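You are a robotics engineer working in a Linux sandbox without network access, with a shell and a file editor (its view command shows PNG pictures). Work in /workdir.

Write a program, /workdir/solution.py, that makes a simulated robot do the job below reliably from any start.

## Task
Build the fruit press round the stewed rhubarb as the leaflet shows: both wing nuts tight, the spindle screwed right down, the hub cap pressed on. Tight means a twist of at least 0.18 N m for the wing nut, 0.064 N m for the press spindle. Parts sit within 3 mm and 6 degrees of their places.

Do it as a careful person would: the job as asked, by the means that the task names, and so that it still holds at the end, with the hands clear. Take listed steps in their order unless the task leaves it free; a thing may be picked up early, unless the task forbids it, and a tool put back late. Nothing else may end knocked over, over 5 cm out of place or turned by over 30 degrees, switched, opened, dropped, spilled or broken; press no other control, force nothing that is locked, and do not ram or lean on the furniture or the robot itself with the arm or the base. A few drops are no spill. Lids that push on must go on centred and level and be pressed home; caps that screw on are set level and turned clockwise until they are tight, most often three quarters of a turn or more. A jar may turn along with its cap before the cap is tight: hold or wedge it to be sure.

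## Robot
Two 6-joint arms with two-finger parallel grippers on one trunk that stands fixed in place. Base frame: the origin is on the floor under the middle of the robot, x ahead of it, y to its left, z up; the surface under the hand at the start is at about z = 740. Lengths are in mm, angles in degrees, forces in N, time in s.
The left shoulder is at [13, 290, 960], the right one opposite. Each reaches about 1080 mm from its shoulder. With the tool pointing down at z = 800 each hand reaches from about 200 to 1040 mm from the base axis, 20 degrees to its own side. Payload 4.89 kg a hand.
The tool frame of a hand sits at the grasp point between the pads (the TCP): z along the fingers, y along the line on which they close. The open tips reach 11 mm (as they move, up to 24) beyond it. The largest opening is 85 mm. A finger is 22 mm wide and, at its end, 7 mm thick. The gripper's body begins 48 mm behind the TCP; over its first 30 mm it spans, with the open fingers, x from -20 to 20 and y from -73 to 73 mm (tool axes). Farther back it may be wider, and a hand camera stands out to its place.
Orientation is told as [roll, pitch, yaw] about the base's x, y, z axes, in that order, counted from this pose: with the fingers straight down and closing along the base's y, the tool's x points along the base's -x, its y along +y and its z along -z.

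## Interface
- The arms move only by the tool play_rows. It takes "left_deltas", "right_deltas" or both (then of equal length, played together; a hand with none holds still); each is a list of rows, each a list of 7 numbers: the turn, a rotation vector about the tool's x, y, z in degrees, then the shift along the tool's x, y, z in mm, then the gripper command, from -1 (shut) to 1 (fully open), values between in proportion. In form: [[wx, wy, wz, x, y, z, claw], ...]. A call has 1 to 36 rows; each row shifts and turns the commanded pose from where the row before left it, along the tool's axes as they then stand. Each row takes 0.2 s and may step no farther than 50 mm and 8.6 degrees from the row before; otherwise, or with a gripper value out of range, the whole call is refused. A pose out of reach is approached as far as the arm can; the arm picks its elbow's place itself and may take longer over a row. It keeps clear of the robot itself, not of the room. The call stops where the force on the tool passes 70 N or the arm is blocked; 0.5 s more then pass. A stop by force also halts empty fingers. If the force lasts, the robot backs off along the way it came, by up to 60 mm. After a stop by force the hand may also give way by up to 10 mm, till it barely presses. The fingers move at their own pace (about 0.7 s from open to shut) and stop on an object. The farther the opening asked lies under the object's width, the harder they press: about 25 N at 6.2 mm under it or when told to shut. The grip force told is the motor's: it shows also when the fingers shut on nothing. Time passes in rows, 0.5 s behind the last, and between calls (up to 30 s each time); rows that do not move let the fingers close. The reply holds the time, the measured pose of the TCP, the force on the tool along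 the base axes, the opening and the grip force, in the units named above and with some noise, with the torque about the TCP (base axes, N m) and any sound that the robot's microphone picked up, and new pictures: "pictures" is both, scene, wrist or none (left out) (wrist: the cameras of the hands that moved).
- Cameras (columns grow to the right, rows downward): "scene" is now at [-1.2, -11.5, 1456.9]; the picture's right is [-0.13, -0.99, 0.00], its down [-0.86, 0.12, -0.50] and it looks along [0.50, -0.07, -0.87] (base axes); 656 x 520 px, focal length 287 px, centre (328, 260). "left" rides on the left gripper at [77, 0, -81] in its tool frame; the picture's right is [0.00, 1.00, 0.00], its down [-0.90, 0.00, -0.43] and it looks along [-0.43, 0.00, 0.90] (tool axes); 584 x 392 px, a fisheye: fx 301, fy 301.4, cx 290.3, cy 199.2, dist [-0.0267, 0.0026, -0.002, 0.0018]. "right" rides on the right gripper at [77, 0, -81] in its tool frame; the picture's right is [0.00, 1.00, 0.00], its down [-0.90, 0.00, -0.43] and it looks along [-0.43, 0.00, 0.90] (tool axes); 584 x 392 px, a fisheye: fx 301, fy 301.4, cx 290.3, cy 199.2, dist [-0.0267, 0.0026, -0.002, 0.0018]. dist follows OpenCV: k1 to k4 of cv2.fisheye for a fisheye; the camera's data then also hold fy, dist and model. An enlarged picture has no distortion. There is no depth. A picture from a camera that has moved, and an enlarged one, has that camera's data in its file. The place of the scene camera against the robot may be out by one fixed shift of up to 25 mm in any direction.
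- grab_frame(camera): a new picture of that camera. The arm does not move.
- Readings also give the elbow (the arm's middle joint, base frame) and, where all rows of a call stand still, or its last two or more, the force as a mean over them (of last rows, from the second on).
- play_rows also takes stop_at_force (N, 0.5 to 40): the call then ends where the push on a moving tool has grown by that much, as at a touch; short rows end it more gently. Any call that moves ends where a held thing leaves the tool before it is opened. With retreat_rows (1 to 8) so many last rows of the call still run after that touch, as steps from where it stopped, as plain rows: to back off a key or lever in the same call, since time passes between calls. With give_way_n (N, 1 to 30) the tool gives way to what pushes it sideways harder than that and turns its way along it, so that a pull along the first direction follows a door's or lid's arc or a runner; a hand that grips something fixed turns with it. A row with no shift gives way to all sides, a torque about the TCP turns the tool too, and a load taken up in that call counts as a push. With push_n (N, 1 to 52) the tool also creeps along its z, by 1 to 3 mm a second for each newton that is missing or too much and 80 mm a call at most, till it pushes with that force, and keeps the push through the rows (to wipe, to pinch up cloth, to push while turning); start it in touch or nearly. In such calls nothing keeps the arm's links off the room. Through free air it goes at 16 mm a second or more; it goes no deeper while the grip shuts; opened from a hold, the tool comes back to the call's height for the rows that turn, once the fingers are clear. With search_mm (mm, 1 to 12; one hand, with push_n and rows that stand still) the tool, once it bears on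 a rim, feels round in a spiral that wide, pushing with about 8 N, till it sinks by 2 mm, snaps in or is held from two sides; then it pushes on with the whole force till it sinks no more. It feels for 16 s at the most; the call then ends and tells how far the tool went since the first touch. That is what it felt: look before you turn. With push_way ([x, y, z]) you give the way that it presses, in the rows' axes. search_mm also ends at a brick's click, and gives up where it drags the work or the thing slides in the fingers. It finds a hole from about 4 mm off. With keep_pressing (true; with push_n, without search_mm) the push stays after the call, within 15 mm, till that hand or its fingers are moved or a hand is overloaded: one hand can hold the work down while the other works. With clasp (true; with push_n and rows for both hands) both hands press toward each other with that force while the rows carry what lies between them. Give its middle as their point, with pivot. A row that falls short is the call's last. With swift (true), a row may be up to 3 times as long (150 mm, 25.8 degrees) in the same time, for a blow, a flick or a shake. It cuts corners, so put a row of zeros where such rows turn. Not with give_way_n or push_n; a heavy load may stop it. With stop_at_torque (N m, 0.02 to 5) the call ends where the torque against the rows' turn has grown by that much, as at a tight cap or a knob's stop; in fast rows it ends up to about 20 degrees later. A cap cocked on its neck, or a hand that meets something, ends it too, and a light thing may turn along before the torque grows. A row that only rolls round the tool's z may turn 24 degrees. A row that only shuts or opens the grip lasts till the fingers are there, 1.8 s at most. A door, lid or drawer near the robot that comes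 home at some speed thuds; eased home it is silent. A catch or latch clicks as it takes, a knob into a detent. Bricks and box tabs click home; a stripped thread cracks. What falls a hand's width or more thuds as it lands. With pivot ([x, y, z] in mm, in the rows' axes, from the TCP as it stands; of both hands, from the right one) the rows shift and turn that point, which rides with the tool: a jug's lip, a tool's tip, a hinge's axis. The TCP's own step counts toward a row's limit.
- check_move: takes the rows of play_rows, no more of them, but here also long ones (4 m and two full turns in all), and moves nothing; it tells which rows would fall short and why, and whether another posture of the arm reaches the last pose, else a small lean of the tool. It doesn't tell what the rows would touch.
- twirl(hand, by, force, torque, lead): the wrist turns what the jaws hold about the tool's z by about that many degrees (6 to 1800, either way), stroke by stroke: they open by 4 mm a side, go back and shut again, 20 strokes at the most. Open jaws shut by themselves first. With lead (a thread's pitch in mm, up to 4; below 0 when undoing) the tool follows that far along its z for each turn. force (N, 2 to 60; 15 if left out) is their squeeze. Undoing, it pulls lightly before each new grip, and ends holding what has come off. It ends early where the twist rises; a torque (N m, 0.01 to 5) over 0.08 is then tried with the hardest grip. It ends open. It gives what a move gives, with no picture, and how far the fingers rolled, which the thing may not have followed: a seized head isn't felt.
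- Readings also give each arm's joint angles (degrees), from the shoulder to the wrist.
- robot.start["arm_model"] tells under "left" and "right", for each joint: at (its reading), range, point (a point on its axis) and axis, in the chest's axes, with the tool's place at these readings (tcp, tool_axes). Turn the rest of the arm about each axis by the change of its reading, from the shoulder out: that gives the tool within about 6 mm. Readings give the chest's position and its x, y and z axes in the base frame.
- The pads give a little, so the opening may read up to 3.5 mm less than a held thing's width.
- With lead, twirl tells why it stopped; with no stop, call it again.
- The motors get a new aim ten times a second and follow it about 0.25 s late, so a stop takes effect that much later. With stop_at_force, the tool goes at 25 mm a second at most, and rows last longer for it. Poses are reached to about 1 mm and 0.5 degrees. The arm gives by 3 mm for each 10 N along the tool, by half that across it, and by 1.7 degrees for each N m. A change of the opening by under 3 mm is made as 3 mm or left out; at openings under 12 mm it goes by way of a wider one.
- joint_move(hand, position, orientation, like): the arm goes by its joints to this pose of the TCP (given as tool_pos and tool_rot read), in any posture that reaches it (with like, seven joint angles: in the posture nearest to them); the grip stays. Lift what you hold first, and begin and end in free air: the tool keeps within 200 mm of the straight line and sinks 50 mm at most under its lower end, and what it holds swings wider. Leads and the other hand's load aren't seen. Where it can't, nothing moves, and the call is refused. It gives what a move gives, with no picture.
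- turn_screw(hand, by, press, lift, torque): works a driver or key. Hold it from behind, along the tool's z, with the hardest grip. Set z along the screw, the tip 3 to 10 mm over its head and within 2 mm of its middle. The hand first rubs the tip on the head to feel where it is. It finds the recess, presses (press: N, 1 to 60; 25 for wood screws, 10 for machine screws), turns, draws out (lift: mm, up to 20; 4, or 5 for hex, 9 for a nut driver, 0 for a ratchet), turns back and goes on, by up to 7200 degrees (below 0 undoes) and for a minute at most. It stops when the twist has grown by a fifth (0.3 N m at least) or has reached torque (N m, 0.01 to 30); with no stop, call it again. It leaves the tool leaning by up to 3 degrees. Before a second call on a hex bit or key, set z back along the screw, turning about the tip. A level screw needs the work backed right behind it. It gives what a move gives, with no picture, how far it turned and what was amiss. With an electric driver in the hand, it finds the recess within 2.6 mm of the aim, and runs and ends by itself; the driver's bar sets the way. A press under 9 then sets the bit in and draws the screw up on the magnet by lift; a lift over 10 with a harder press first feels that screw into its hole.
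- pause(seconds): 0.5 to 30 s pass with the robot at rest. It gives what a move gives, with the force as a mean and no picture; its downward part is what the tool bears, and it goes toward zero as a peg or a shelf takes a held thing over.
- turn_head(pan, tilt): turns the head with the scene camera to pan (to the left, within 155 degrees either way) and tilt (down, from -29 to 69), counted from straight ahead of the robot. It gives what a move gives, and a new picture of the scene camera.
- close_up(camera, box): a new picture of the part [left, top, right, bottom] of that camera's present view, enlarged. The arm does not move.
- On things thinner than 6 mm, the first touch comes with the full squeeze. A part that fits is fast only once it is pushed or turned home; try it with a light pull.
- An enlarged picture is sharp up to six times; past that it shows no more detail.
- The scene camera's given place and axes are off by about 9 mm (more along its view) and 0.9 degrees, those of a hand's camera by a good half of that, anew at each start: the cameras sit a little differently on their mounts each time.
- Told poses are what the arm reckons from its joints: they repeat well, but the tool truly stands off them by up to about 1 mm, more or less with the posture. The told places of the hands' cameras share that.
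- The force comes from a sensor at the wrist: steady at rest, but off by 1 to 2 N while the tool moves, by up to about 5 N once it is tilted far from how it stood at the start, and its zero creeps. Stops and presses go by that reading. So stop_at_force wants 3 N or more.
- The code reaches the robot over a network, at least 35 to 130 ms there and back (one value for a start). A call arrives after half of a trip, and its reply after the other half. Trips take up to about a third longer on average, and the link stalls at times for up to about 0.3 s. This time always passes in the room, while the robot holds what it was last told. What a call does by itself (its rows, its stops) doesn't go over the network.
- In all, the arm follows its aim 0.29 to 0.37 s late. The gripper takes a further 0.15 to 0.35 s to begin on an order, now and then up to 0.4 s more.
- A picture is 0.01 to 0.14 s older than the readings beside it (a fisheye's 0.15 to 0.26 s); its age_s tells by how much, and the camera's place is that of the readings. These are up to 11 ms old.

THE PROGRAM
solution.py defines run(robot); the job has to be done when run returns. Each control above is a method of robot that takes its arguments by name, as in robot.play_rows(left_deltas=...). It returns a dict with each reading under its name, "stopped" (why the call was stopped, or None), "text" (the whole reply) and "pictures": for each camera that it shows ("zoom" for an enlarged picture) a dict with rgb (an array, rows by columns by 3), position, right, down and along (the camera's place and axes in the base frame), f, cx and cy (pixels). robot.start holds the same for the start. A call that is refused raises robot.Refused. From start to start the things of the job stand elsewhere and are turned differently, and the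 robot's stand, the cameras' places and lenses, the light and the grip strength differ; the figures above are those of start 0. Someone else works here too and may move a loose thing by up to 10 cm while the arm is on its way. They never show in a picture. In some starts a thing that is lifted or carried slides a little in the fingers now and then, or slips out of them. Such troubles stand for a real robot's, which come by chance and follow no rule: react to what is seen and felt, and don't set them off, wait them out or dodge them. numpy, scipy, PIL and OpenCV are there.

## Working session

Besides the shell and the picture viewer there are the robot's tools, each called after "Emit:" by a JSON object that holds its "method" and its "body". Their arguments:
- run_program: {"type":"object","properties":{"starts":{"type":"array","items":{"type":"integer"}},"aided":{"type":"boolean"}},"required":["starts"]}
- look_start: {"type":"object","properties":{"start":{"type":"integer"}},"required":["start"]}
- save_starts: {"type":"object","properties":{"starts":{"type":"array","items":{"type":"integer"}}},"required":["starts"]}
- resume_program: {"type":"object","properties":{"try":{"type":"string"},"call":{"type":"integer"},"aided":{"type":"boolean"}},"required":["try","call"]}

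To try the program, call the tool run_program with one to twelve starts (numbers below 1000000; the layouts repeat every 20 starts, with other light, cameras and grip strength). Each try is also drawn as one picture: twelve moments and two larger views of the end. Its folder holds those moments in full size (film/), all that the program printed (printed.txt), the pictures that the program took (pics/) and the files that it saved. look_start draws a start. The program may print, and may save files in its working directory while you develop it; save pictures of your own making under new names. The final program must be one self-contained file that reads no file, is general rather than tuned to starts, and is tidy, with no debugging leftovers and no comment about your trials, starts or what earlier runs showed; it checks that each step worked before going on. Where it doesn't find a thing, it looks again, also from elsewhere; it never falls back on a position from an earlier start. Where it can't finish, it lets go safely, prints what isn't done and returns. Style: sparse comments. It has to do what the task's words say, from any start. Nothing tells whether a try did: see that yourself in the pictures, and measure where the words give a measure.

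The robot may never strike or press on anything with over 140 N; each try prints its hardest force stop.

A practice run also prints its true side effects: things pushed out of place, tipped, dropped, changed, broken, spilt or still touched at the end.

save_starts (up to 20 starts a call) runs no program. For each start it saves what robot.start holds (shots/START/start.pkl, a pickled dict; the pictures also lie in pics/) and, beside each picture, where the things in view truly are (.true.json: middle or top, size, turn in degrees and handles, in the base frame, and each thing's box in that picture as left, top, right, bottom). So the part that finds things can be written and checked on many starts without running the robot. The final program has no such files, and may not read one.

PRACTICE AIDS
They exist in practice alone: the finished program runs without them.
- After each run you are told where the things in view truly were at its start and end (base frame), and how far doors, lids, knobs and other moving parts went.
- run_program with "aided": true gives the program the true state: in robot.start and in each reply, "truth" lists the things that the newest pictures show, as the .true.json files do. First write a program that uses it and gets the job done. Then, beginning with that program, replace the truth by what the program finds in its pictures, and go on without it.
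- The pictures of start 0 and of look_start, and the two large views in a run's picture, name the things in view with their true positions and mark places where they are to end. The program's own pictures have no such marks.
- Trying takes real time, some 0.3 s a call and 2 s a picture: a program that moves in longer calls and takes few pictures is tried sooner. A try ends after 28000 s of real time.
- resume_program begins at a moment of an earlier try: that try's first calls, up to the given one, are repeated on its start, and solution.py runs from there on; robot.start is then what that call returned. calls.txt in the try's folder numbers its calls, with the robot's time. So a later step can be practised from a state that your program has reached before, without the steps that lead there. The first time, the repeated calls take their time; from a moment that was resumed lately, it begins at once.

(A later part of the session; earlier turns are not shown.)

```bash
cd /workdir && grep -l search_mm runs/03[478]_start*/log.txt | wc -l; for f in $(grep -l search_mm runs/03[478]_start*/log.txt runs/027_start*/log.txt); do echo "== $f"; grep -n -B3 -A3 search_mm $f | cut -c1-260 | head -24; done | head -220
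```

```text
11
== runs/034_start1062/log.txt
333-  626.4  379      . r 3 {} [340.4, -10.4, 968.0] [0.4, -0.5, 89.8] F [1.0, -0.1, -3.4] T [0.05, 0.13, 0.02] gap 34.0 24.3  
334-  627.7  380      . r 3 {} [340.3, -10.1, 962.8] [-0.1, 0.0, 90.3] F [1.0, 0.0, -3.4] T [0.02, 0.15, 0.02] gap 34.0 24.9  
335-  630.2  381      . r 11 {'stop_at_force': 15} [340.7, -9.7, 938.0] [-0.1, 0.0, 90.3] F [1.2, -0.4, -1.9] T [0.24, 0.17, -0.03] gap 34.0 25.2 STOP stopped in row 10 (right hand): the force on the tool changed by as much as was asked; the commanded pose now
336:  635.5  382      . r 2 {'push_n': 10, 'search_mm': 4, 'push_way': [0.0, 0.001745328365898309, 0.9999984769132877]} [339.8, -11.1, 926.3] [-1.7, -5.5, 90.5] F [0.8, -0.1, -1.8] T [0.04, 0.1, 0.02] gap 34.0 25.3 STOP stopped in row 2 (right hand): it sank a
337-  636.6  383      . r 2 {'stop_at_force': 15} [339.7, -11.1, 926.1] [-1.6, -5.5, 90.5] F [-1.0, -2.1, 10.3] T [-0.1, 0.28, -0.06] gap 34.0 24.5  
338-  639.1  384      . r 1 {} [339.7, -11.1, 926.3] [-1.7, -5.5, 90.5] F [0.8, 0.3, 1.4] T [-0.04, 0.09, 0.03] gap 41.6 0.0  
339-  640.8  385      . r 5 {} [338.1, -14.3, 956.1] [-1.7, -5.4, 90.5] F [0.7, -0.1, 0.7] T [0.02, 0.07, 0.03] gap 42.0 0.0  
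== runs/034_start1067/log.txt
268-  531.0  305      . r 3 {} [331.5, 103.4, 957.2] [178.9, 85.2, -60.9] F [-0.5, -5.3, 3.3] T [0.44, 0.22, 0.52] gap 20.8 35.8  
269-  532.3  306      . r 3 {} [331.4, 102.3, 951.8] [173.7, 85.5, -66.0] F [-0.6, -5.4, 3.0] T [0.39, 0.2, 0.53] gap 20.8 35.8  
270-  533.8  307      . r 17 {'stop_at_force': 12.0} [331.3, 102.3, 945.6] [173.6, 85.5, -66.2] F [-0.9, -5.4, 4.5] T [0.41, 0.22, 0.54] gap 20.8 35.7 STOP stopped in row 4 (right hand): the force on the tool changed by as much as was asked; the commanded pose
271:  542.4  308      . r 2 {'push_n': 10, 'search_mm': 4, 'push_way': [-0.9969173337331279, -0.008745751622656617, -0.07797013230068266]} [333.0, 100.6, 890.0] [176.4, 84.2, -62.9] F [0.2, -5.6, 5.6] T [0.42, 0.2, 0.49] gap 20.8 35.7 STOP stopped in row 2 (ri
272-  543.3  309      . r 1 {'stop_at_force': 12.0} [333.0, 100.7, 889.9] [177.7, 84.0, -61.6] F [0.3, -4.3, 12.8] T [0.3, 0.08, 0.45] gap 20.8 35.1  
273-  545.1  310      . r 1 {} [332.9, 100.7, 889.9] [177.8, 84.0, -61.5] F [-0.3, -5.2, 3.3] T [0.43, 0.22, 0.46] gap 29.6 0.0  
274-  546.8  311      . r 5 {} [315.5, 129.1, 882.9] [173.7, 84.2, -65.6] F [-0.7, -5.4, 3.2] T [0.4, 0.2, 0.53] gap 29.6 0.2  
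--
326-  645.2  369      . r 3 {} [339.4, -10.6, 967.3] [-0.3, 0.1, -90.1] F [0.5, 0.2, -3.1] T [0.0, 0.05, 0.0] gap 34.0 35.4  
327-  646.5  370      . r 3 {} [340.2, -10.7, 963.3] [0.2, 0.0, -90.6] F [0.5, -0.2, -3.3] T [0.06, 0.07, 0.0] gap 34.0 35.6  
328-  649.0  371      . r 11 {'stop_at_force': 15} [340.1, -10.8, 938.2] [0.1, 0.3, -90.5] F [0.5, 0.2, -2.3] T [0.05, 0.02, 0.04] gap 34.0 36.1 STOP stopped in row 10 (right hand): the force on the tool changed by as much as was asked; the commanded pose now 
329:  656.6  372      . r 2 {'push_n': 10, 'search_mm': 4, 'push_way': [-0.0052359638314195805, -0.0017453044413689109, 0.9999847691815926]} [339.7, -10.3, 926.7] [-0.1, 0.2, -89.9] F [0.6, 0.5, -1.6] T [0.01, 0.05, -0.01] gap 34.0 36.2 STOP stopped in row 2 (
330-  657.7  373      . r 2 {'stop_at_force': 15} [339.8, -10.3, 926.6] [-0.1, 0.2, -89.9] F [-1.0, -1.9, 9.8] T [0.0, 0.17, 0.0] gap 34.0 35.8  
331-  659.9  374      . r 1 {} [339.7, -10.3, 926.7] [0.0, 0.2, -89.9] F [0.1, 0.2, 0.5] T [0.01, 0.0, 0.01] gap 41.6 0.1  
332-  661.6  375      . r 5 {} [339.4, -10.3, 956.2] [0.0, 0.2, -89.9] F [0.6, 0.0, 0.3] T [0.03, 0.07, -0.02] gap 41.6 0.2  
== runs/034_start1091/log.txt
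995- 1897.4 1049      . r 3 {} [339.4, -11.9, 1019.3] [0.5, 1.0, 75.4] F [1.1, 0.0, 0.8] T [0.01, 0.15, 0.02] gap 21.5 28.7  
996- 1898.7 1050      . r 3 {} [340.4, -10.9, 1014.4] [0.5, 1.0, 75.4] F [1.2, 0.2, 0.8] T [-0.02, 0.16, 0.01] gap 21.5 28.4  
997- 1900.5 1051      . r 5 {'stop_at_force': 15} [340.5, -10.4, 1006.6] [0.6, 1.1, 75.4] F [0.9, -0.6, 0.1] T [0.04, 0.18, 0.0] gap 21.5 28.8 STOP stopped in row 5 (right hand): the force on the tool changed by as much as was asked; the commanded pose now lie
998: 1906.6 1052      . r 2 {'push_n': 10, 'search_mm': 4, 'push_way': [-0.019197442399689665, -0.010469854293368408, 0.9997608915917775]} [339.6, -12.5, 1002.9] [0.3, -0.1, 75.0] F [1.8, 1.0, 1.7] T [-0.02, 0.17, 0.02] gap 21.5 29.5 STOP stopped in row 2 (rig
999- 1907.8 1053      . r 2 {'stop_at_force': 15} [339.7, -12.6, 1002.7] [0.2, -0.3, 75.0] F [0.2, 1.2, 14.4] T [-0.02, 0.18, 0.03] gap 21.5 29.0  
1000- 1909.6 1054      . r 1 {} [339.7, -12.5, 1002.9] [0.2, -0.3, 75.0] F [1.3, 0.2, 0.8] T [-0.03, 0.18, 0.02] gap 29.2 0.1  
1001- 1911.3 1055      . r 5 {} [339.4, -13.2, 1031.3] [0.2, -0.3, 75.0] F [1.2, 0.1, 0.3] T [0.0, 0.16, 0.0] gap 29.2 0.1  
== runs/034_start200/log.txt
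378-  751.3  420      . r 3 {} [340.5, -60.8, 970.6] [0.1, 0.2, -90.0] F [0.3, -0.4, -3.6] T [0.06, 0.03, 0.0] gap 33.9 29.4  
379-  752.6  421      . r 3 {} [340.5, -59.9, 964.9] [0.1, 0.6, -90.4] F [0.7, -0.4, -3.7] T [0.06, 0.11, -0.02] gap 33.9 29.8  
380-  754.6  422      . r 11 {'stop_at_force': 15} [340.8, -60.1, 950.2] [0.1, 0.5, -90.4] F [0.1, 0.0, -2.4] T [0.15, 0.02, -0.03] gap 33.9 30.4 STOP stopped in row 7 (right hand): the force on the tool changed by as much as was asked; the commanded pose now 
381:  759.2  423      . r 2 {'push_n': 10, 'search_mm': 4, 'push_way': [-0.008726535498373936, -0.0017452619091421206, 0.9999604000354537]} [341.9, -60.7, 930.2] [-0.3, -1.1, -90.1] F [0.8, -0.8, -2.3] T [0.03, 0.06, -0.02] gap 33.9 29.7 STOP stopped in row 2 
382-  760.6  424      . r 2 {'stop_at_force': 15} [341.9, -60.6, 930.2] [-0.3, -1.1, -90.1] F [0.6, -0.4, -1.5] T [0.09, 0.06, -0.01] gap 33.9 30.1 STOP stopped in row 2 (right hand): the force on the tool changed by as much as was asked; the commanded pose no
383-  761.9  425      . r 1 {} [342.0, -60.6, 930.2] [-0.3, -1.1, -90.1] F [0.6, -0.3, 0.2] T [0.03, 0.08, -0.01] gap 41.6 0.0  
384-  763.6  426      . r 5 {} [341.5, -60.2, 965.0] [-0.3, -1.1, -90.1] F [0.7, -0.3, -0.7] T [0.04, 0.1, -0.04] gap 41.6 0.0  
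--
962- 1828.4 1018      . r 3 {} [340.7, -60.6, 1021.5] [0.3, 0.1, 30.2] F [-0.5, 0.8, 1.1] T [-0.09, -0.05, -0.01] gap 21.8 29.5  
963- 1829.7 1019      . r 3 {} [341.0, -59.5, 1016.4] [0.2, 0.8, 30.2] F [-0.3, 0.7, 0.6] T [-0.08, -0.04, -0.01] gap 21.8 29.8  
964- 1831.4 1020      . r 5 {'stop_at_force': 15} [341.9, -59.5, 1009.0] [0.2, 0.8, 30.2] F [-0.4, 0.6, -0.1] T [-0.08, -0.05, -0.03] gap 21.8 29.9 STOP stopped in row 5 (right hand): the force on the tool changed by as much as was asked; the commanded pose no
965: 1838.0 1021      . r 2 {'push_n': 10, 'search_mm': 4, 'push_way': [-0.013962180339145272, -0.0034903111605188598, 0.9998964322609516]} [341.3, -61.2, 1004.9] [0.9, 0.1, 30.2] F [-0.7, 1.2, 2.4] T [-0.09, -0.09, -0.04] gap 21.8 30.0 STOP stopped in row 2 (
966- 1839.3 1022      . r 2 {'stop_at_force': 15} [340.9, -60.9, 1003.0] [1.0, 0.0, 30.3] F [-0.3, 4.3, 0.7] T [0.0, -0.07, 0.0] gap 21.8 30.0 STOP stopped in row 2 (right hand): the force on the tool changed by as much as was asked; the commanded pose now lie
967- 1841.0 1023      . r 1 {} [340.9, -62.0, 1003.2] [1.1, 0.0, 30.3] F [-0.5, 0.7, 0.3] T [-0.1, -0.07, -0.03] gap 29.4 0.0  
968- 1842.8 1024      . r 5 {} [341.8, -62.2, 1038.8] [1.1, 0.0, 30.3] F [-0.7, 0.7, 0.6] T [-0.08, -0.07, -0.04] gap 29.4 0.2  
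== runs/037_start242/log.txt
328-  612.9  370      . r 3 {} [340.7, -8.9, 967.3] [0.1, -0.6, 89.8] F [-0.5, 0.6, -3.9] T [-0.09, -0.09, 0.02] gap 34.0 25.3  
329-  614.2  371      . r 3 {} [340.9, -8.9, 961.9] [0.1, -0.1, 90.4] F [-0.2, 0.6, -3.8] T [-0.08, -0.04, 0.02] gap 34.0 25.3  
330-  616.7  372      . r 11 {'stop_at_force': 15} [340.7, -8.5, 938.0] [0.2, 0.0, 90.3] F [-0.3, 1.1, -2.6] T [-0.19, -0.05, -0.03] gap 34.0 25.0 STOP stopped in row 10 (right hand): the force on the tool changed by as much as was asked; the commanded pose no
331:  622.6  373      . r 2 {'push_n': 10, 'search_mm': 4, 'push_way': [0.0, -0.003490651415223732, 0.9999939076577906]} [340.3, -9.5, 926.3] [-0.3, -4.1, 90.3] F [-0.6, 0.8, -2.4] T [-0.22, -0.05, -0.02] gap 34.0 24.9 STOP stopped in row 2 (right hand): it sa
332-  623.7  374      . r 2 {'stop_at_force': 15} [340.3, -9.5, 926.2] [-0.3, -4.2, 90.3] F [-2.1, -1.2, 8.4] T [-0.09, -0.01, 0.04] gap 34.0 24.7  
333-  625.9  375      . r 1 {} [340.3, -9.6, 926.3] [-0.3, -4.2, 90.3] F [-0.5, 0.7, -0.1] T [-0.12, -0.08, 0.01] gap 41.5 0.0  
334-  627.6  376      . r 5 {} [339.9, -12.0, 956.0] [-0.3, -4.2, 90.3] F [-0.3, 0.6, -0.7] T [-0.07, -0.05, 0.0] gap 42.2 0.0  
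== runs/037_start247/log.txt
352-  703.1  398      . r 3 {} [340.1, -10.0, 968.0] [0.2, -0.3, -89.8] F [0.0, -0.5, -2.7] T [0.07, -0.01, 0.0] gap 34.0 24.9  
353-  704.5  399      . r 3 {} [340.0, -10.2, 963.3] [0.1, -0.3, -90.3] F [0.1, -0.3, -3.1] T [0.04, -0.01, 0.0] gap 34.0 25.1  
354-  707.2  400      . r 11 {'stop_at_force': 15} [340.5, -10.5, 938.8] [0.1, -0.4, -90.3] F [0.1, 0.7, -1.3] T [0.0, 0.01, -0.01] gap 34.0 24.6 STOP stopped in row 10 (right hand): the force on the tool changed by as much as was asked; the commanded pose now
355:  715.3  401      . r 2 {'push_n': 10, 'search_mm': 4, 'push_way': [0.006981260297961551, -0.0017452858334771784, 0.9999741076557991]} [339.4, -9.0, 926.9] [0.2, -5.5, -90.1] F [1.1, 0.8, -0.8] T [0.11, 0.05, 0.03] gap 34.0 25.0 STOP stopped in row 2 (righ
356-  716.5  402      . r 2 {'stop_at_force': 15} [339.5, -9.0, 926.4] [0.0, -5.5, -90.0] F [-1.6, -2.1, 9.1] T [0.09, 0.19, 0.02] gap 34.0 25.0  
357-  718.8  403      . r 1 {} [339.4, -9.0, 926.5] [0.1, -5.5, -90.1] F [0.7, -0.8, 1.1] T [0.15, 0.07, -0.01] gap 41.6 0.1  
358-  720.6  404      . r 5 {} [339.5, -5.8, 956.3] [0.1, -5.5, -90.1] F [0.3, -0.6, 0.6] T [0.09, 0.02, -0.02] gap 42.0 0.2  
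== runs/037_start254/log.txt
350-  705.9  397      . r 3 {} [390.8, -109.8, 967.1] [0.0, -0.1, -89.9] F [0.6, -0.3, -3.6] T [0.01, 0.11, 0.0] gap 34.0 23.5  
351-  707.3  398      . r 3 {} [389.7, -109.4, 962.6] [0.5, -0.2, -90.4] F [0.2, -1.0, -3.7] T [0.12, 0.04, 0.0] gap 34.0 24.1  
352-  709.8  399      . r 11 {'stop_at_force': 15} [389.9, -109.7, 938.4] [0.3, -0.2, -90.4] F [-0.3, -0.6, -0.6] T [0.17, 0.06, -0.01] gap 34.0 23.8 STOP stopped in row 10 (right hand): the force on the tool changed by as much as was asked; the commanded pose
353:  716.4  400      . r 2 {'push_n': 10, 'search_mm': 4, 'push_way': [0.003490651415223732, -0.005235931932136122, 0.9999801999887297]} [389.2, -109.2, 927.4] [1.3, -0.1, -89.9] F [0.7, -0.6, -1.8] T [0.09, 0.04, 0.06] gap 34.0 23.8 STOP stopped in row 2 (ri
354-  717.9  401      . r 2 {'stop_at_force': 15} [389.2, -109.2, 927.3] [1.2, -0.1, -89.9] F [0.0, -0.6, -1.1] T [0.0, 0.09, 0.0] gap 34.0 23.7 STOP stopped in row 2 (right hand): the force on the tool changed by as much as was asked; the commanded pose now l
355-  719.7  402      . r 1 {} [389.2, -109.2, 927.3] [1.3, -0.1, -89.9] F [0.4, -1.0, 0.4] T [0.1, 0.08, 0.0] gap 42.1 0.0  
356-  721.5  403      . r 5 {} [387.8, -109.3, 962.0] [1.3, -0.1, -89.9] F [0.2, -0.8, -0.1] T [0.07, 0.05, -0.01] gap 42.1 0.1  
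== runs/037_start256/log.txt
354-  681.7  401      . r 3 {} [339.0, -75.5, 968.2] [1.6, 0.4, -89.8] F [-0.3, -0.6, -3.9] T [0.05, -0.05, 0.03] gap 34.0 40.0  
355-  683.1  402      . r 3 {} [338.9, -74.6, 962.4] [1.5, -0.2, -90.4] F [-0.2, -0.2, -4.0] T [0.0, -0.04, 0.01] gap 34.0 40.3  
356-  685.1  403      . r 11 {'stop_at_force': 15} [339.4, -74.6, 947.9] [1.5, -0.1, -90.3] F [-0.3, 0.3, -2.4] T [0.04, -0.04, 0.05] gap 34.0 40.0 STOP stopped in row 7 (right hand): the force on the tool changed by as much as was asked; the commanded pose no
357:  690.0  404      . r 2 {'push_n': 10, 'search_mm': 4, 'push_way': [0.001745328365898309, -0.026176908438111022, 0.9996558024107687]} [339.4, -75.8, 927.6] [1.2, -0.3, -89.7] F [-0.5, -0.5, -2.1] T [0.2, 0.01, 0.05] gap 34.0 40.4 STOP stopped in row 2 (rig
358-  691.4  405      . r 2 {'stop_at_force': 15} [339.4, -75.7, 927.6] [1.1, -0.3, -89.7] F [0.0, -0.2, -2.5] T [0.16, 0.02, 0.01] gap 34.0 40.1 STOP stopped in row 2 (right hand): the force on the tool changed by as much as was asked; the commanded pose now 
359-  692.7  406      . r 1 {} [339.3, -75.7, 927.6] [1.1, -0.3, -89.7] F [-0.2, -0.5, 0.0] T [0.1, -0.04, 0.02] gap 41.5 0.1  
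360-  694.5  407      . r 5 {} [338.8, -75.7, 962.6] [1.1, -0.3, -89.7] F [-0.2, -0.5, -0.6] T [0.1, -0.03, 0.0] gap 41.5 0.1  
== runs/038_start245/log.txt
153-  305.3  176      . l 3 {} [419.3, -60.3, 903.1] [-0.3, 0.3, -90.1] F [0.5, 0.2, 0.0] T [-0.02, 0.08, -0.01] gap 14.1 36.0  
154-  306.6  177      . l 3 {} [419.0, -60.2, 898.5] [-0.3, 0.3, -90.1] F [0.5, 0.4, -0.2] T [-0.05, 0.08, -0.01] gap 14.1 35.8  
155-  309.6  178      . l 11 {'stop_at_force': 12.0} [419.7, -60.7, 867.0] [-0.2, 0.3, -90.1] F [0.7, 0.5, 0.4] T [-0.07, 0.04, 0.0] gap 14.1 35.9 STOP stopped in row 11 (left hand): the force on the tool changed by as much as was asked; the commanded pose now
156:  326.9  179      . l 2 {'push_n': 10, 'search_mm': 4, 'push_way': [-0.00523596383141958, 0.003490603566237813, 0.9999801999887297]} [419.9, -59.7, 866.1] [0.0, 0.1, -90.8] F [-1.6, 1.9, 8.2] T [0.0, 0.09, 0.04] gap 14.1 35.7  ['the left tool went since th
157-  328.2  180      . l 3 {'stop_at_force': 12.0} [420.0, -59.9, 866.0] [0.1, 0.1, -90.4] F [0.5, -0.4, 1.8] T [-0.09, -0.02, -0.04] gap 14.1 36.1 STOP stopped in row 3 (left hand): the force on the tool changed by as much as was asked; the commanded pose no
158-  329.6  181      . l 1 {} [419.9, -59.9, 866.1] [0.1, 0.1, -90.4] F [0.4, 0.1, 0.2] T [-0.02, 0.07, -0.02] gap 22.1 0.1  
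159-  331.3  182      . l 5 {} [420.1, -60.3, 900.8] [0.1, 0.1, -90.4] F [0.5, 0.1, -0.2] T [0.0, 0.08, -0.02] gap 22.1 0.1  
== runs/038_start246/log.txt
363-  666.6  415      . r 3 {} [489.3, 39.9, 972.5] [0.3, 0.2, -90.2] F [-0.2, -0.3, -3.7] T [0.08, 0.0, 0.01] gap 34.0 33.1  
364-  667.9  416      . r 3 {} [489.5, 39.9, 967.6] [0.8, -0.3, -90.2] F [0.1, -0.1, -3.6] T [0.04, 0.04, 0.04] gap 34.0 32.7  
365-  670.4  417      . r 11 {'stop_at_force': 15} [489.7, 39.4, 943.0] [0.7, -0.1, -90.1] F [-1.2, -1.2, -1.7] T [0.25, -0.02, 0.07] gap 34.0 33.5 STOP stopped in row 10 (right hand): the force on the tool changed by as much as was asked; the commanded pose n
366:  677.9  418      . r 2 {'push_n': 10, 'search_mm': 4, 'push_way': [0.001745328365898309, -0.012216982227695534, 0.9999238466874083]} [488.5, 40.6, 931.5] [0.8, -4.4, -90.1] F [-0.5, 0.0, -0.6] T [0.1, -0.04, 0.01] gap 34.0 32.5 STOP stopped in row 2 (righ
367-  679.0  419      . r 2 {'stop_at_force': 15} [488.5, 40.6, 931.4] [0.8, -4.4, -90.0] F [-2.5, -2.2, 12.3] T [0.05, 0.06, 0.0] gap 34.0 32.8  
368-  681.8  420      . r 1 {} [488.5, 40.6, 931.5] [0.8, -4.4, -90.1] F [-0.5, -0.4, 1.5] T [0.1, -0.05, -0.01] gap 41.6 0.1  
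369-  683.4  421      . r 5 {} [487.4, 42.8, 960.6] [0.8, -4.4, -90.0] F [0.4, 0.3, 0.3] T [-0.01, 0.05, -0.02] gap 41.6 0.0  
== runs/038_start271/log.txt
364-  676.8  411      . r 3 {} [339.1, -9.5, 969.6] [0.5, -0.1, -90.4] F [-0.2, 0.0, -4.4] T [0.01, -0.02, -0.03] gap 33.8 21.1  
365-  678.1  412      . r 3 {} [339.9, -9.4, 963.8] [1.0, -0.1, -90.5] F [-0.8, -1.1, -4.3] T [0.18, -0.1, -0.01] gap 33.8 20.6  
366-  680.5  413      . r 11 {'stop_at_force': 15} [339.7, -10.3, 939.4] [0.9, 0.1, -90.3] F [-0.9, -1.0, -3.0] T [0.23, -0.08, 0.02] gap 33.8 20.9 STOP stopped in row 9 (right hand): the force on the tool changed by as much as was asked; the commanded pose no
367:  689.8  414      . r 2 {'push_n': 10, 'search_mm': 4, 'push_way': [-0.001745328365898309, -0.015707293388214392, 0.9998751095828478]} [339.3, -10.2, 927.8] [1.2, 2.0, -89.7] F [0.0, -0.8, -2.8] T [0.2, -0.03, -0.08] gap 33.8 21.1 STOP stopped in row 2 (ri
368-  690.9  415      . r 2 {'stop_at_force': 15} [339.3, -10.1, 927.7] [1.1, 2.0, -89.8] F [-2.4, -2.5, 8.9] T [0.08, 0.12, -0.06] gap 33.8 20.9  
369-  692.5  416      . r 1 {} [339.2, -10.1, 927.8] [1.2, 2.0, -89.7] F [-0.3, -1.1, 0.0] T [0.17, -0.02, -0.02] gap 42.2 0.2  
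370-  694.2  417      . r 5 {} [338.3, -11.0, 957.5] [1.2, 2.0, -89.7] F [-0.3, -1.0, -1.2] T [0.17, -0.03, -0.03] gap 42.2 0.0  
== runs/027_start183/log.txt
827- 1420.5  869      . r 3 {} [780.7, -251.5, 856.4] [-0.9, -65.8, 46.2] F [-0.6, 1.3, -3.1] T [0.09, -0.25, -0.25] gap 29.6 41.4  
828- 1421.8  870      . r 3 {} [780.6, -252.3, 850.9] [-0.9, -65.7, 45.7] F [-0.7, 1.7, -2.7] T [0.06, -0.21, -0.28] gap 29.6 41.8  
829- 1424.1  871      . r 11 {'stop_at_force': 5} [780.2, -251.7, 825.8] [-0.1, -65.8, 45.1] F [-0.9, 2.1, -3.2] T [0.21, -0.29, -0.25] gap 29.6 41.4 STOP stopped in row 9 (right hand): the force on the tool changed by as much as was asked; the commanded pose 
830: 1432.8  872      . r 2 {'push_n': 10, 'search_mm': 4, 'push_way': [0.9121201161722728, 0.0007154502987986588, 0.40992240949324693]} [778.0, -252.4, 815.3] [-2.0, -66.5, 48.9] F [-0.8, 2.6, -2.3] T [0.19, -0.27, -0.28] gap 29.6 41.4 STOP stopped in row 2 (
831- 1434.0  873      . r 3 {'stop_at_force': 5} [777.9, -252.3, 815.3] [-2.3, -66.5, 49.1] F [-0.3, 1.9, -1.0] T [0.16, -0.29, -0.28] gap 29.6 42.2 STOP stopped in row 3 (right hand): the force on the tool changed by as much as was asked; the commanded pose n
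832- 1435.9  874      . r 1 {} [777.9, -252.3, 815.4] [-2.3, -66.5, 49.1] F [-0.6, 1.5, -1.7] T [0.12, -0.28, -0.27] gap 38.0 0.1  
833- 1437.6  875      . r 5 {} [756.0, -275.1, 829.1] [-2.3, -66.5, 49.2] F [-0.7, 1.7, -1.5] T [0.12, -0.26, -0.3] gap 38.0 0.0  
== runs/027_start187/log.txt
366-  682.5  412      . r 3 {} [340.6, -9.9, 968.4] [0.3, -0.7, 90.0] F [-0.7, -0.4, -4.2] T [0.06, -0.11, 0.01] gap 33.8 19.5  
367-  683.8  413      . r 3 {} [340.7, -10.8, 963.1] [0.3, -0.7, 90.0] F [-0.6, -0.3, -3.7] T [0.04, -0.07, 0.01] gap 33.8 20.1  
368-  685.9  414      . r 11 {'stop_at_force': 15} [340.7, -10.6, 946.5] [0.3, -0.7, 90.0] F [-0.9, -0.1, -4.1] T [0.06, -0.13, 0.01] gap 33.8 19.9 STOP stopped in row 7 (right hand): the force on the tool changed by as much as was asked; the commanded pose no
369:  693.2  415      . r 2 {'push_n': 10, 'search_mm': 4, 'push_way': [0.01221700083524717, -0.00523557306966098, 0.9999116629308931]} [339.2, -10.9, 926.6] [-0.4, -1.1, 92.9] F [0.0, -0.5, -2.9] T [0.09, -0.14, -0.14] gap 35.3 20.1 STOP stopped in row 2 (rig
370-  694.3  416      . r 2 {'stop_at_force': 15} [339.1, -10.9, 926.5] [-0.5, -1.1, 92.8] F [1.0, -2.2, 6.2] T [0.01, -0.08, -0.2] gap 35.3 19.7  
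371-  696.4  417      . r 1 {} [339.1, -10.8, 926.6] [-0.5, -1.1, 92.6] F [-0.9, -0.6, -0.4] T [0.09, -0.14, 0.0] gap 41.4 0.1  
372-  698.1  418      . r 5 {} [338.1, -11.7, 956.9] [-0.4, -1.1, 93.1] F [-1.1, -0.2, -0.2] T [0.03, -0.15, 0.0] gap 41.4 0.0  
== runs/027_start190/log.txt
321-  600.5  363      . r 3 {} [389.6, -9.8, 968.9] [0.5, -0.1, -90.1] F [-0.5, 0.4, -4.2] T [-0.03, -0.04, 0.01] gap 34.0 34.7  
322-  601.9  364      . r 3 {} [388.4, -9.9, 962.5] [0.5, -0.1, -90.1] F [-1.0, 0.4, -4.4] T [-0.05, -0.12, 0.02] gap 34.0 35.2  
323-  604.3  365      . r 11 {'stop_at_force': 15} [389.7, -9.5, 939.0] [0.7, 0.1, -90.4] F [-0.8, 1.1, -1.1] T [-0.35, -0.04, 0.01] gap 34.0 34.7 STOP stopped in row 10 (right hand): the force on the tool changed by as much as was asked; the commanded pose no
324:  613.5  366      . r 2 {'push_n': 10, 'search_mm': 4, 'push_way': [-0.00174532836589831, -0.012216982227695534, 0.9999238466874082]} [390.4, -11.8, 927.4] [0.2, 7.3, -89.9] F [-0.4, -0.1, -1.7] T [-0.12, 0.07, 0.0] gap 34.0 34.9 STOP stopped in row 2 (rig
325-  614.9  367      . r 2 {'stop_at_force': 15} [390.5, -11.8, 927.4] [0.2, 7.4, -89.9] F [0.1, 0.4, -1.9] T [-0.07, 0.08, 0.03] gap 34.0 34.0 STOP stopped in row 2 (right hand): the force on the tool changed by as much as was asked; the commanded pose now l
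326-  616.2  368      . r 1 {} [390.5, -11.8, 927.4] [0.2, 7.4, -89.9] F [0.3, 0.1, 0.8] T [-0.05, 0.07, 0.04] gap 41.6 0.0  
327-  617.9  369      . r 5 {} [390.1, -16.5, 962.5] [0.2, 7.4, -89.9] F [0.1, -0.2, -0.2] T [0.05, 0.04, 0.0] gap 41.6 0.0  
== runs/027_start194/log.txt
264-  544.8  300      . r 3 {} [387.7, -8.2, 968.4] [0.3, -24.1, -44.6] F [0.5, 0.9, 0.3] T [-0.08, 0.09, -0.06] gap 21.2 32.5  
265-  546.2  301      . r 3 {} [387.9, -7.1, 963.6] [0.3, -24.1, -44.6] F [0.2, 0.5, 0.5] T [-0.01, 0.05, -0.02] gap 21.2 32.7  
266-  548.3  302      . r 17 {'stop_at_force': 12.0} [388.0, -7.5, 946.7] [0.2, -24.1, -44.6] F [0.4, 0.2, -0.7] T [-0.08, 0.12, -0.07] gap 21.2 32.8 STOP stopped in row 7 (right hand): the force on the tool changed by as much as was asked; the commanded pose 
267:  560.4  303      . r 2 {'push_n': 10, 'search_mm': 4, 'push_way': [0.408330460381385, -0.0031863859126230742, 0.9128286159348546]} [387.6, -8.6, 904.1] [0.4, -24.2, -45.2] F [0.0, 0.2, 1.5] T [-0.04, 0.05, -0.05] gap 21.2 32.8 STOP stopped in row 2 (right
268-  561.8  304      . r 2 {'stop_at_force': 12.0} [387.6, -8.5, 904.1] [0.4, -24.2, -45.2] F [0.1, 0.4, 1.4] T [0.0, 0.07, -0.04] gap 21.2 32.8 STOP stopped in row 2 (right hand): the force on the tool changed by as much as was asked; the commanded pose now 
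269-  563.2  305      . r 1 {} [387.6, -8.6, 904.1] [0.5, -24.2, -45.2] F [0.4, 0.2, 0.9] T [0.03, 0.12, -0.05] gap 30.4 0.1  
270-  565.0  306      . r 5 {} [376.8, 1.3, 936.2] [0.5, -24.2, -45.2] F [0.7, -0.1, -0.3] T [0.05, 0.09, -0.03] gap 30.4 0.0  
--
322-  668.5  364      . r 3 {} [389.4, -109.9, 969.0] [0.1, -0.9, 90.0] F [0.4, 0.2, -3.9] T [-0.02, 0.05, 0.01] gap 33.9 32.7  
323-  670.0  365      . r 3 {} [390.7, -111.3, 962.6] [0.2, -0.4, 90.0] F [0.3, 0.3, -3.1] T [-0.03, 0.02, -0.01] gap 33.9 32.7  
324-  672.1  366      . r 11 {'stop_at_force': 15} [390.8, -110.7, 946.9] [0.1, -0.2, 90.0] F [0.8, 0.2, -2.2] T [0.01, 0.14, 0.0] gap 33.9 32.7 STOP stopped in row 8 (right hand): the force on the tool changed by as much as was asked; the commanded pose now l
325:  676.6  367      . r 2 {'push_n': 10, 'search_mm': 4, 'push_way': [0.003490651415223732, -0.0017453177327606357, 0.9999923845803573]} [390.0, -109.7, 926.5] [0.0, -0.1, 89.9] F [0.2, -0.4, -3.8] T [0.03, -0.02, 0.02] gap 33.9 32.5 STOP stopped in row 2 (r
326-  677.8  368      . r 2 {'stop_at_force': 15} [390.6, -109.4, 925.5] [-0.2, 0.2, 89.9] F [-1.2, -0.1, 4.4] T [-0.2, 0.02, 0.04] gap 33.9 32.8  
327-  680.2  369      . r 1 {} [390.6, -109.5, 925.6] [-0.2, 0.2, 90.0] F [0.3, -0.1, 0.4] T [0.03, 0.04, 0.0] gap 41.5 0.1  
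328-  682.1  370      . r 5 {} [390.2, -109.8, 957.6] [-0.3, -0.3, 90.0] F [0.5, 0.1, -0.6] T [-0.01, 0.04, -0.05] gap 41.5 0.1  
== runs/027_start199/log.txt
317-  631.7  359      . r 3 {} [388.9, -61.1, 966.4] [-0.4, 0.1, 90.0] F [-0.5, 0.0, -3.0] T [0.0, -0.06, 0.01] gap 34.0 24.0  
318-  633.1  360      . r 3 {} [389.2, -60.7, 961.8] [0.1, 0.0, 90.5] F [-1.1, -0.3, -3.5] T [0.02, -0.14, 0.02] gap 34.0 23.8  
319-  635.7  361      . r 11 {'stop_at_force': 15} [389.1, -61.1, 937.2] [0.0, 0.2, 90.4] F [-1.1, -0.1, -1.9] T [0.02, -0.1, 0.0] gap 34.0 24.3 STOP stopped in row 10 (right hand): the force on the tool changed by as much as was asked; the commanded pose now 
320:  643.0  362      . r 2 {'push_n': 10, 'search_mm': 4, 'push_way': [-0.003490651415223732, 0.0, 0.9999939076577904]} [389.6, -60.0, 925.9] [0.4, 4.9, 89.6] F [0.4, 0.3, -1.8] T [0.04, -0.01, 0.03] gap 34.0 23.7 STOP stopped in row 2 (right hand): it sank a
321-  644.7  363      . r 2 {'stop_at_force': 15} [389.9, -60.0, 925.9] [0.4, 4.9, 89.6] F [0.0, 0.3, -1.7] T [0.02, -0.02, 0.0] gap 34.0 23.4 STOP stopped in row 2 (right hand): the force on the tool changed by as much as was asked; the commanded pose now lie
322-  645.9  364      . r 1 {} [389.8, -60.0, 926.0] [0.4, 4.9, 89.6] F [-0.2, -0.1, 0.4] T [0.0, 0.0, 0.01] gap 41.6 0.1  
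323-  647.6  365      . r 5 {} [390.2, -57.1, 960.7] [0.4, 4.9, 89.6] F [-0.3, 0.3, -0.4] T [-0.06, -0.02, 0.0] gap 42.0 0.1  
== runs/027_start212/log.txt
380-  769.5  431      . l 3 {} [340.1, -109.4, 968.0] [0.0, 0.5, 89.7] F [-0.7, 0.4, -4.4] T [-0.05, -0.1, 0.01] gap 34.0 36.0  
381-  770.9  432      . l 3 {} [338.9, -110.0, 962.7] [0.0, 0.5, 89.7] F [-0.4, 0.3, -4.9] T [-0.02, -0.04, 0.0] gap 34.0 36.5  
382-  773.0  433      . l 11 {'stop_at_force': 15} [338.8, -110.0, 947.4] [0.0, 0.5, 89.8] F [-0.1, 0.7, -3.5] T [-0.29, -0.1, 0.07] gap 34.0 37.2 STOP stopped in row 8 (left hand): the force on the tool changed by as much as was asked; the commanded pose now 
383:  777.9  434      . l 2 {'push_n': 10, 'search_mm': 4, 'push_way': [-0.008726535498373936, 0.0, 0.9999619230641714]} [339.1, -109.9, 926.9] [-0.3, -1.2, 90.0] F [-0.1, -0.6, -2.3] T [-0.04, -0.01, 0.03] gap 34.0 36.7 STOP stopped in row 2 (left hand): it s
384-  779.5  435      . l 2 {'stop_at_force': 15} [339.1, -110.0, 926.9] [-0.3, -1.2, 90.1] F [-0.2, -0.3, -2.0] T [0.2, 0.02, 0.03] gap 34.0 36.7 STOP stopped in row 2 (left hand): the force on the tool changed by as much as was asked; the commanded pose now 
385-  780.9  436      . l 1 {} [339.0, -109.9, 927.0] [-0.3, -1.2, 90.1] F [-0.6, 0.1, -0.4] T [0.01, -0.09, -0.01] gap 41.6 0.1  
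386-  782.7  437      . l 5 {} [338.8, -110.7, 962.2] [-0.3, -1.1, 90.1] F [-1.6, 0.1, -1.3] T [-0.01, -0.23, -0.03] gap 41.6 0.1  
== runs/027_start219/log.txt
95-  212.9  112      . l 3 {} [339.0, -68.4, 883.9] [0.4, -0.7, -80.1] F [0.5, 0.2, -4.8] T [-0.09, 0.28, 0.0] gap 6.8 22.3  
96-  214.4  113      . l 3 {} [339.2, -68.3, 878.7] [0.0, -0.8, -80.1] F [0.3, 0.1, -4.9] T [-0.05, 0.29, 0.01] gap 6.8 22.8  
97-  216.9  114      . l 9 {'stop_at_force': 12.0} [338.8, -68.9, 857.4] [0.6, -0.7, -80.0] F [0.3, -0.3, -2.3] T [0.01, 0.16, 0.01] gap 6.8 23.4 STOP stopped in row 9 (left hand): the force on the tool changed by as much as was asked; the commanded pose now l
98:  234.3  115      . l 2 {'push_n': 10, 'search_mm': 4, 'push_way': [0.012217000835247165, -0.01047100260344152, 0.9998705431179927]} [338.5, -68.6, 856.9] [0.2, -1.1, -79.7] F [1.2, -1.4, 0.5] T [0.0, 0.11, -0.09] gap 6.5 22.5  ['the left tool went since th
99-  235.6  116      . l 3 {'stop_at_force': 12.0} [338.4, -68.5, 856.9] [0.4, -1.1, -80.1] F [1.0, -0.7, -2.5] T [0.01, 0.19, -0.03] gap 6.8 22.6 STOP stopped in row 3 (left hand): the force on the tool changed by as much as was asked; the commanded pose now 
100-  237.0  117      . l 1 {} [338.5, -68.5, 857.0] [0.0, -1.0, -80.6] F [0.2, 0.1, -0.1] T [-0.03, 0.02, 0.01] gap 14.3 0.1  
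101-  238.9  118      . l 5 {} [338.7, -67.6, 892.3] [0.0, -1.0, -80.6] F [0.0, 0.3, -0.2] T [-0.06, 0.01, -0.02] gap 14.3 0.0  
--
187-  412.1  223      . l 3 {} [370.6, -60.4, 903.6] [0.1, 0.3, 89.3] F [0.0, 0.3, -0.2] T [-0.05, -0.02, 0.02] gap 14.0 22.7  
188-  413.6  224      . l 3 {} [369.9, -59.3, 898.3] [0.1, 0.3, 89.9] F [0.2, 0.5, -0.5] T [-0.09, 0.01, -0.01] gap 14.0 22.6  
189-  416.6  225      . l 11 {'stop_at_force': 12.0} [370.1, -60.0, 866.4] [0.1, 0.3, 89.9] F [0.0, -0.2, 0.4] T [0.03, -0.05, -0.01] gap 14.0 22.6 STOP stopped in row 11 (left hand): the force on the tool changed by as much as was asked; the commanded pose no
190:  434.1  226      . l 2 {'push_n': 10, 'search_mm': 4, 'push_way': [-0.005235963831419579, -0.00174530444136891, 0.9999847691815925]} [370.9, -59.8, 862.9] [0.2, 0.4, 89.6] F [-2.0, 3.7, 7.7] T [-0.09, -0.03, -0.01] gap 14.0 23.1  ['the left tool went sinc
191-  435.3  227      . l 2 {'stop_at_force': 12.0} [371.2, -60.2, 860.2] [0.5, 0.4, 90.0] F [-2.9, 2.3, 17.2] T [-0.03, 0.04, -0.08] gap 14.0 22.7  
192-  437.6  228      . l 1 {} [371.2, -60.2, 860.2] [0.5, 0.4, 90.0] F [0.2, 0.3, -0.6] T [-0.06, 0.01, 0.0] gap 21.3 0.1  
193-  439.4  229      . l 5 {} [370.9, -59.7, 888.2] [0.5, 0.4, 90.0] F [0.0, 0.2, -0.4] T [-0.04, -0.03, 0.0] gap 21.3 0.0  
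```

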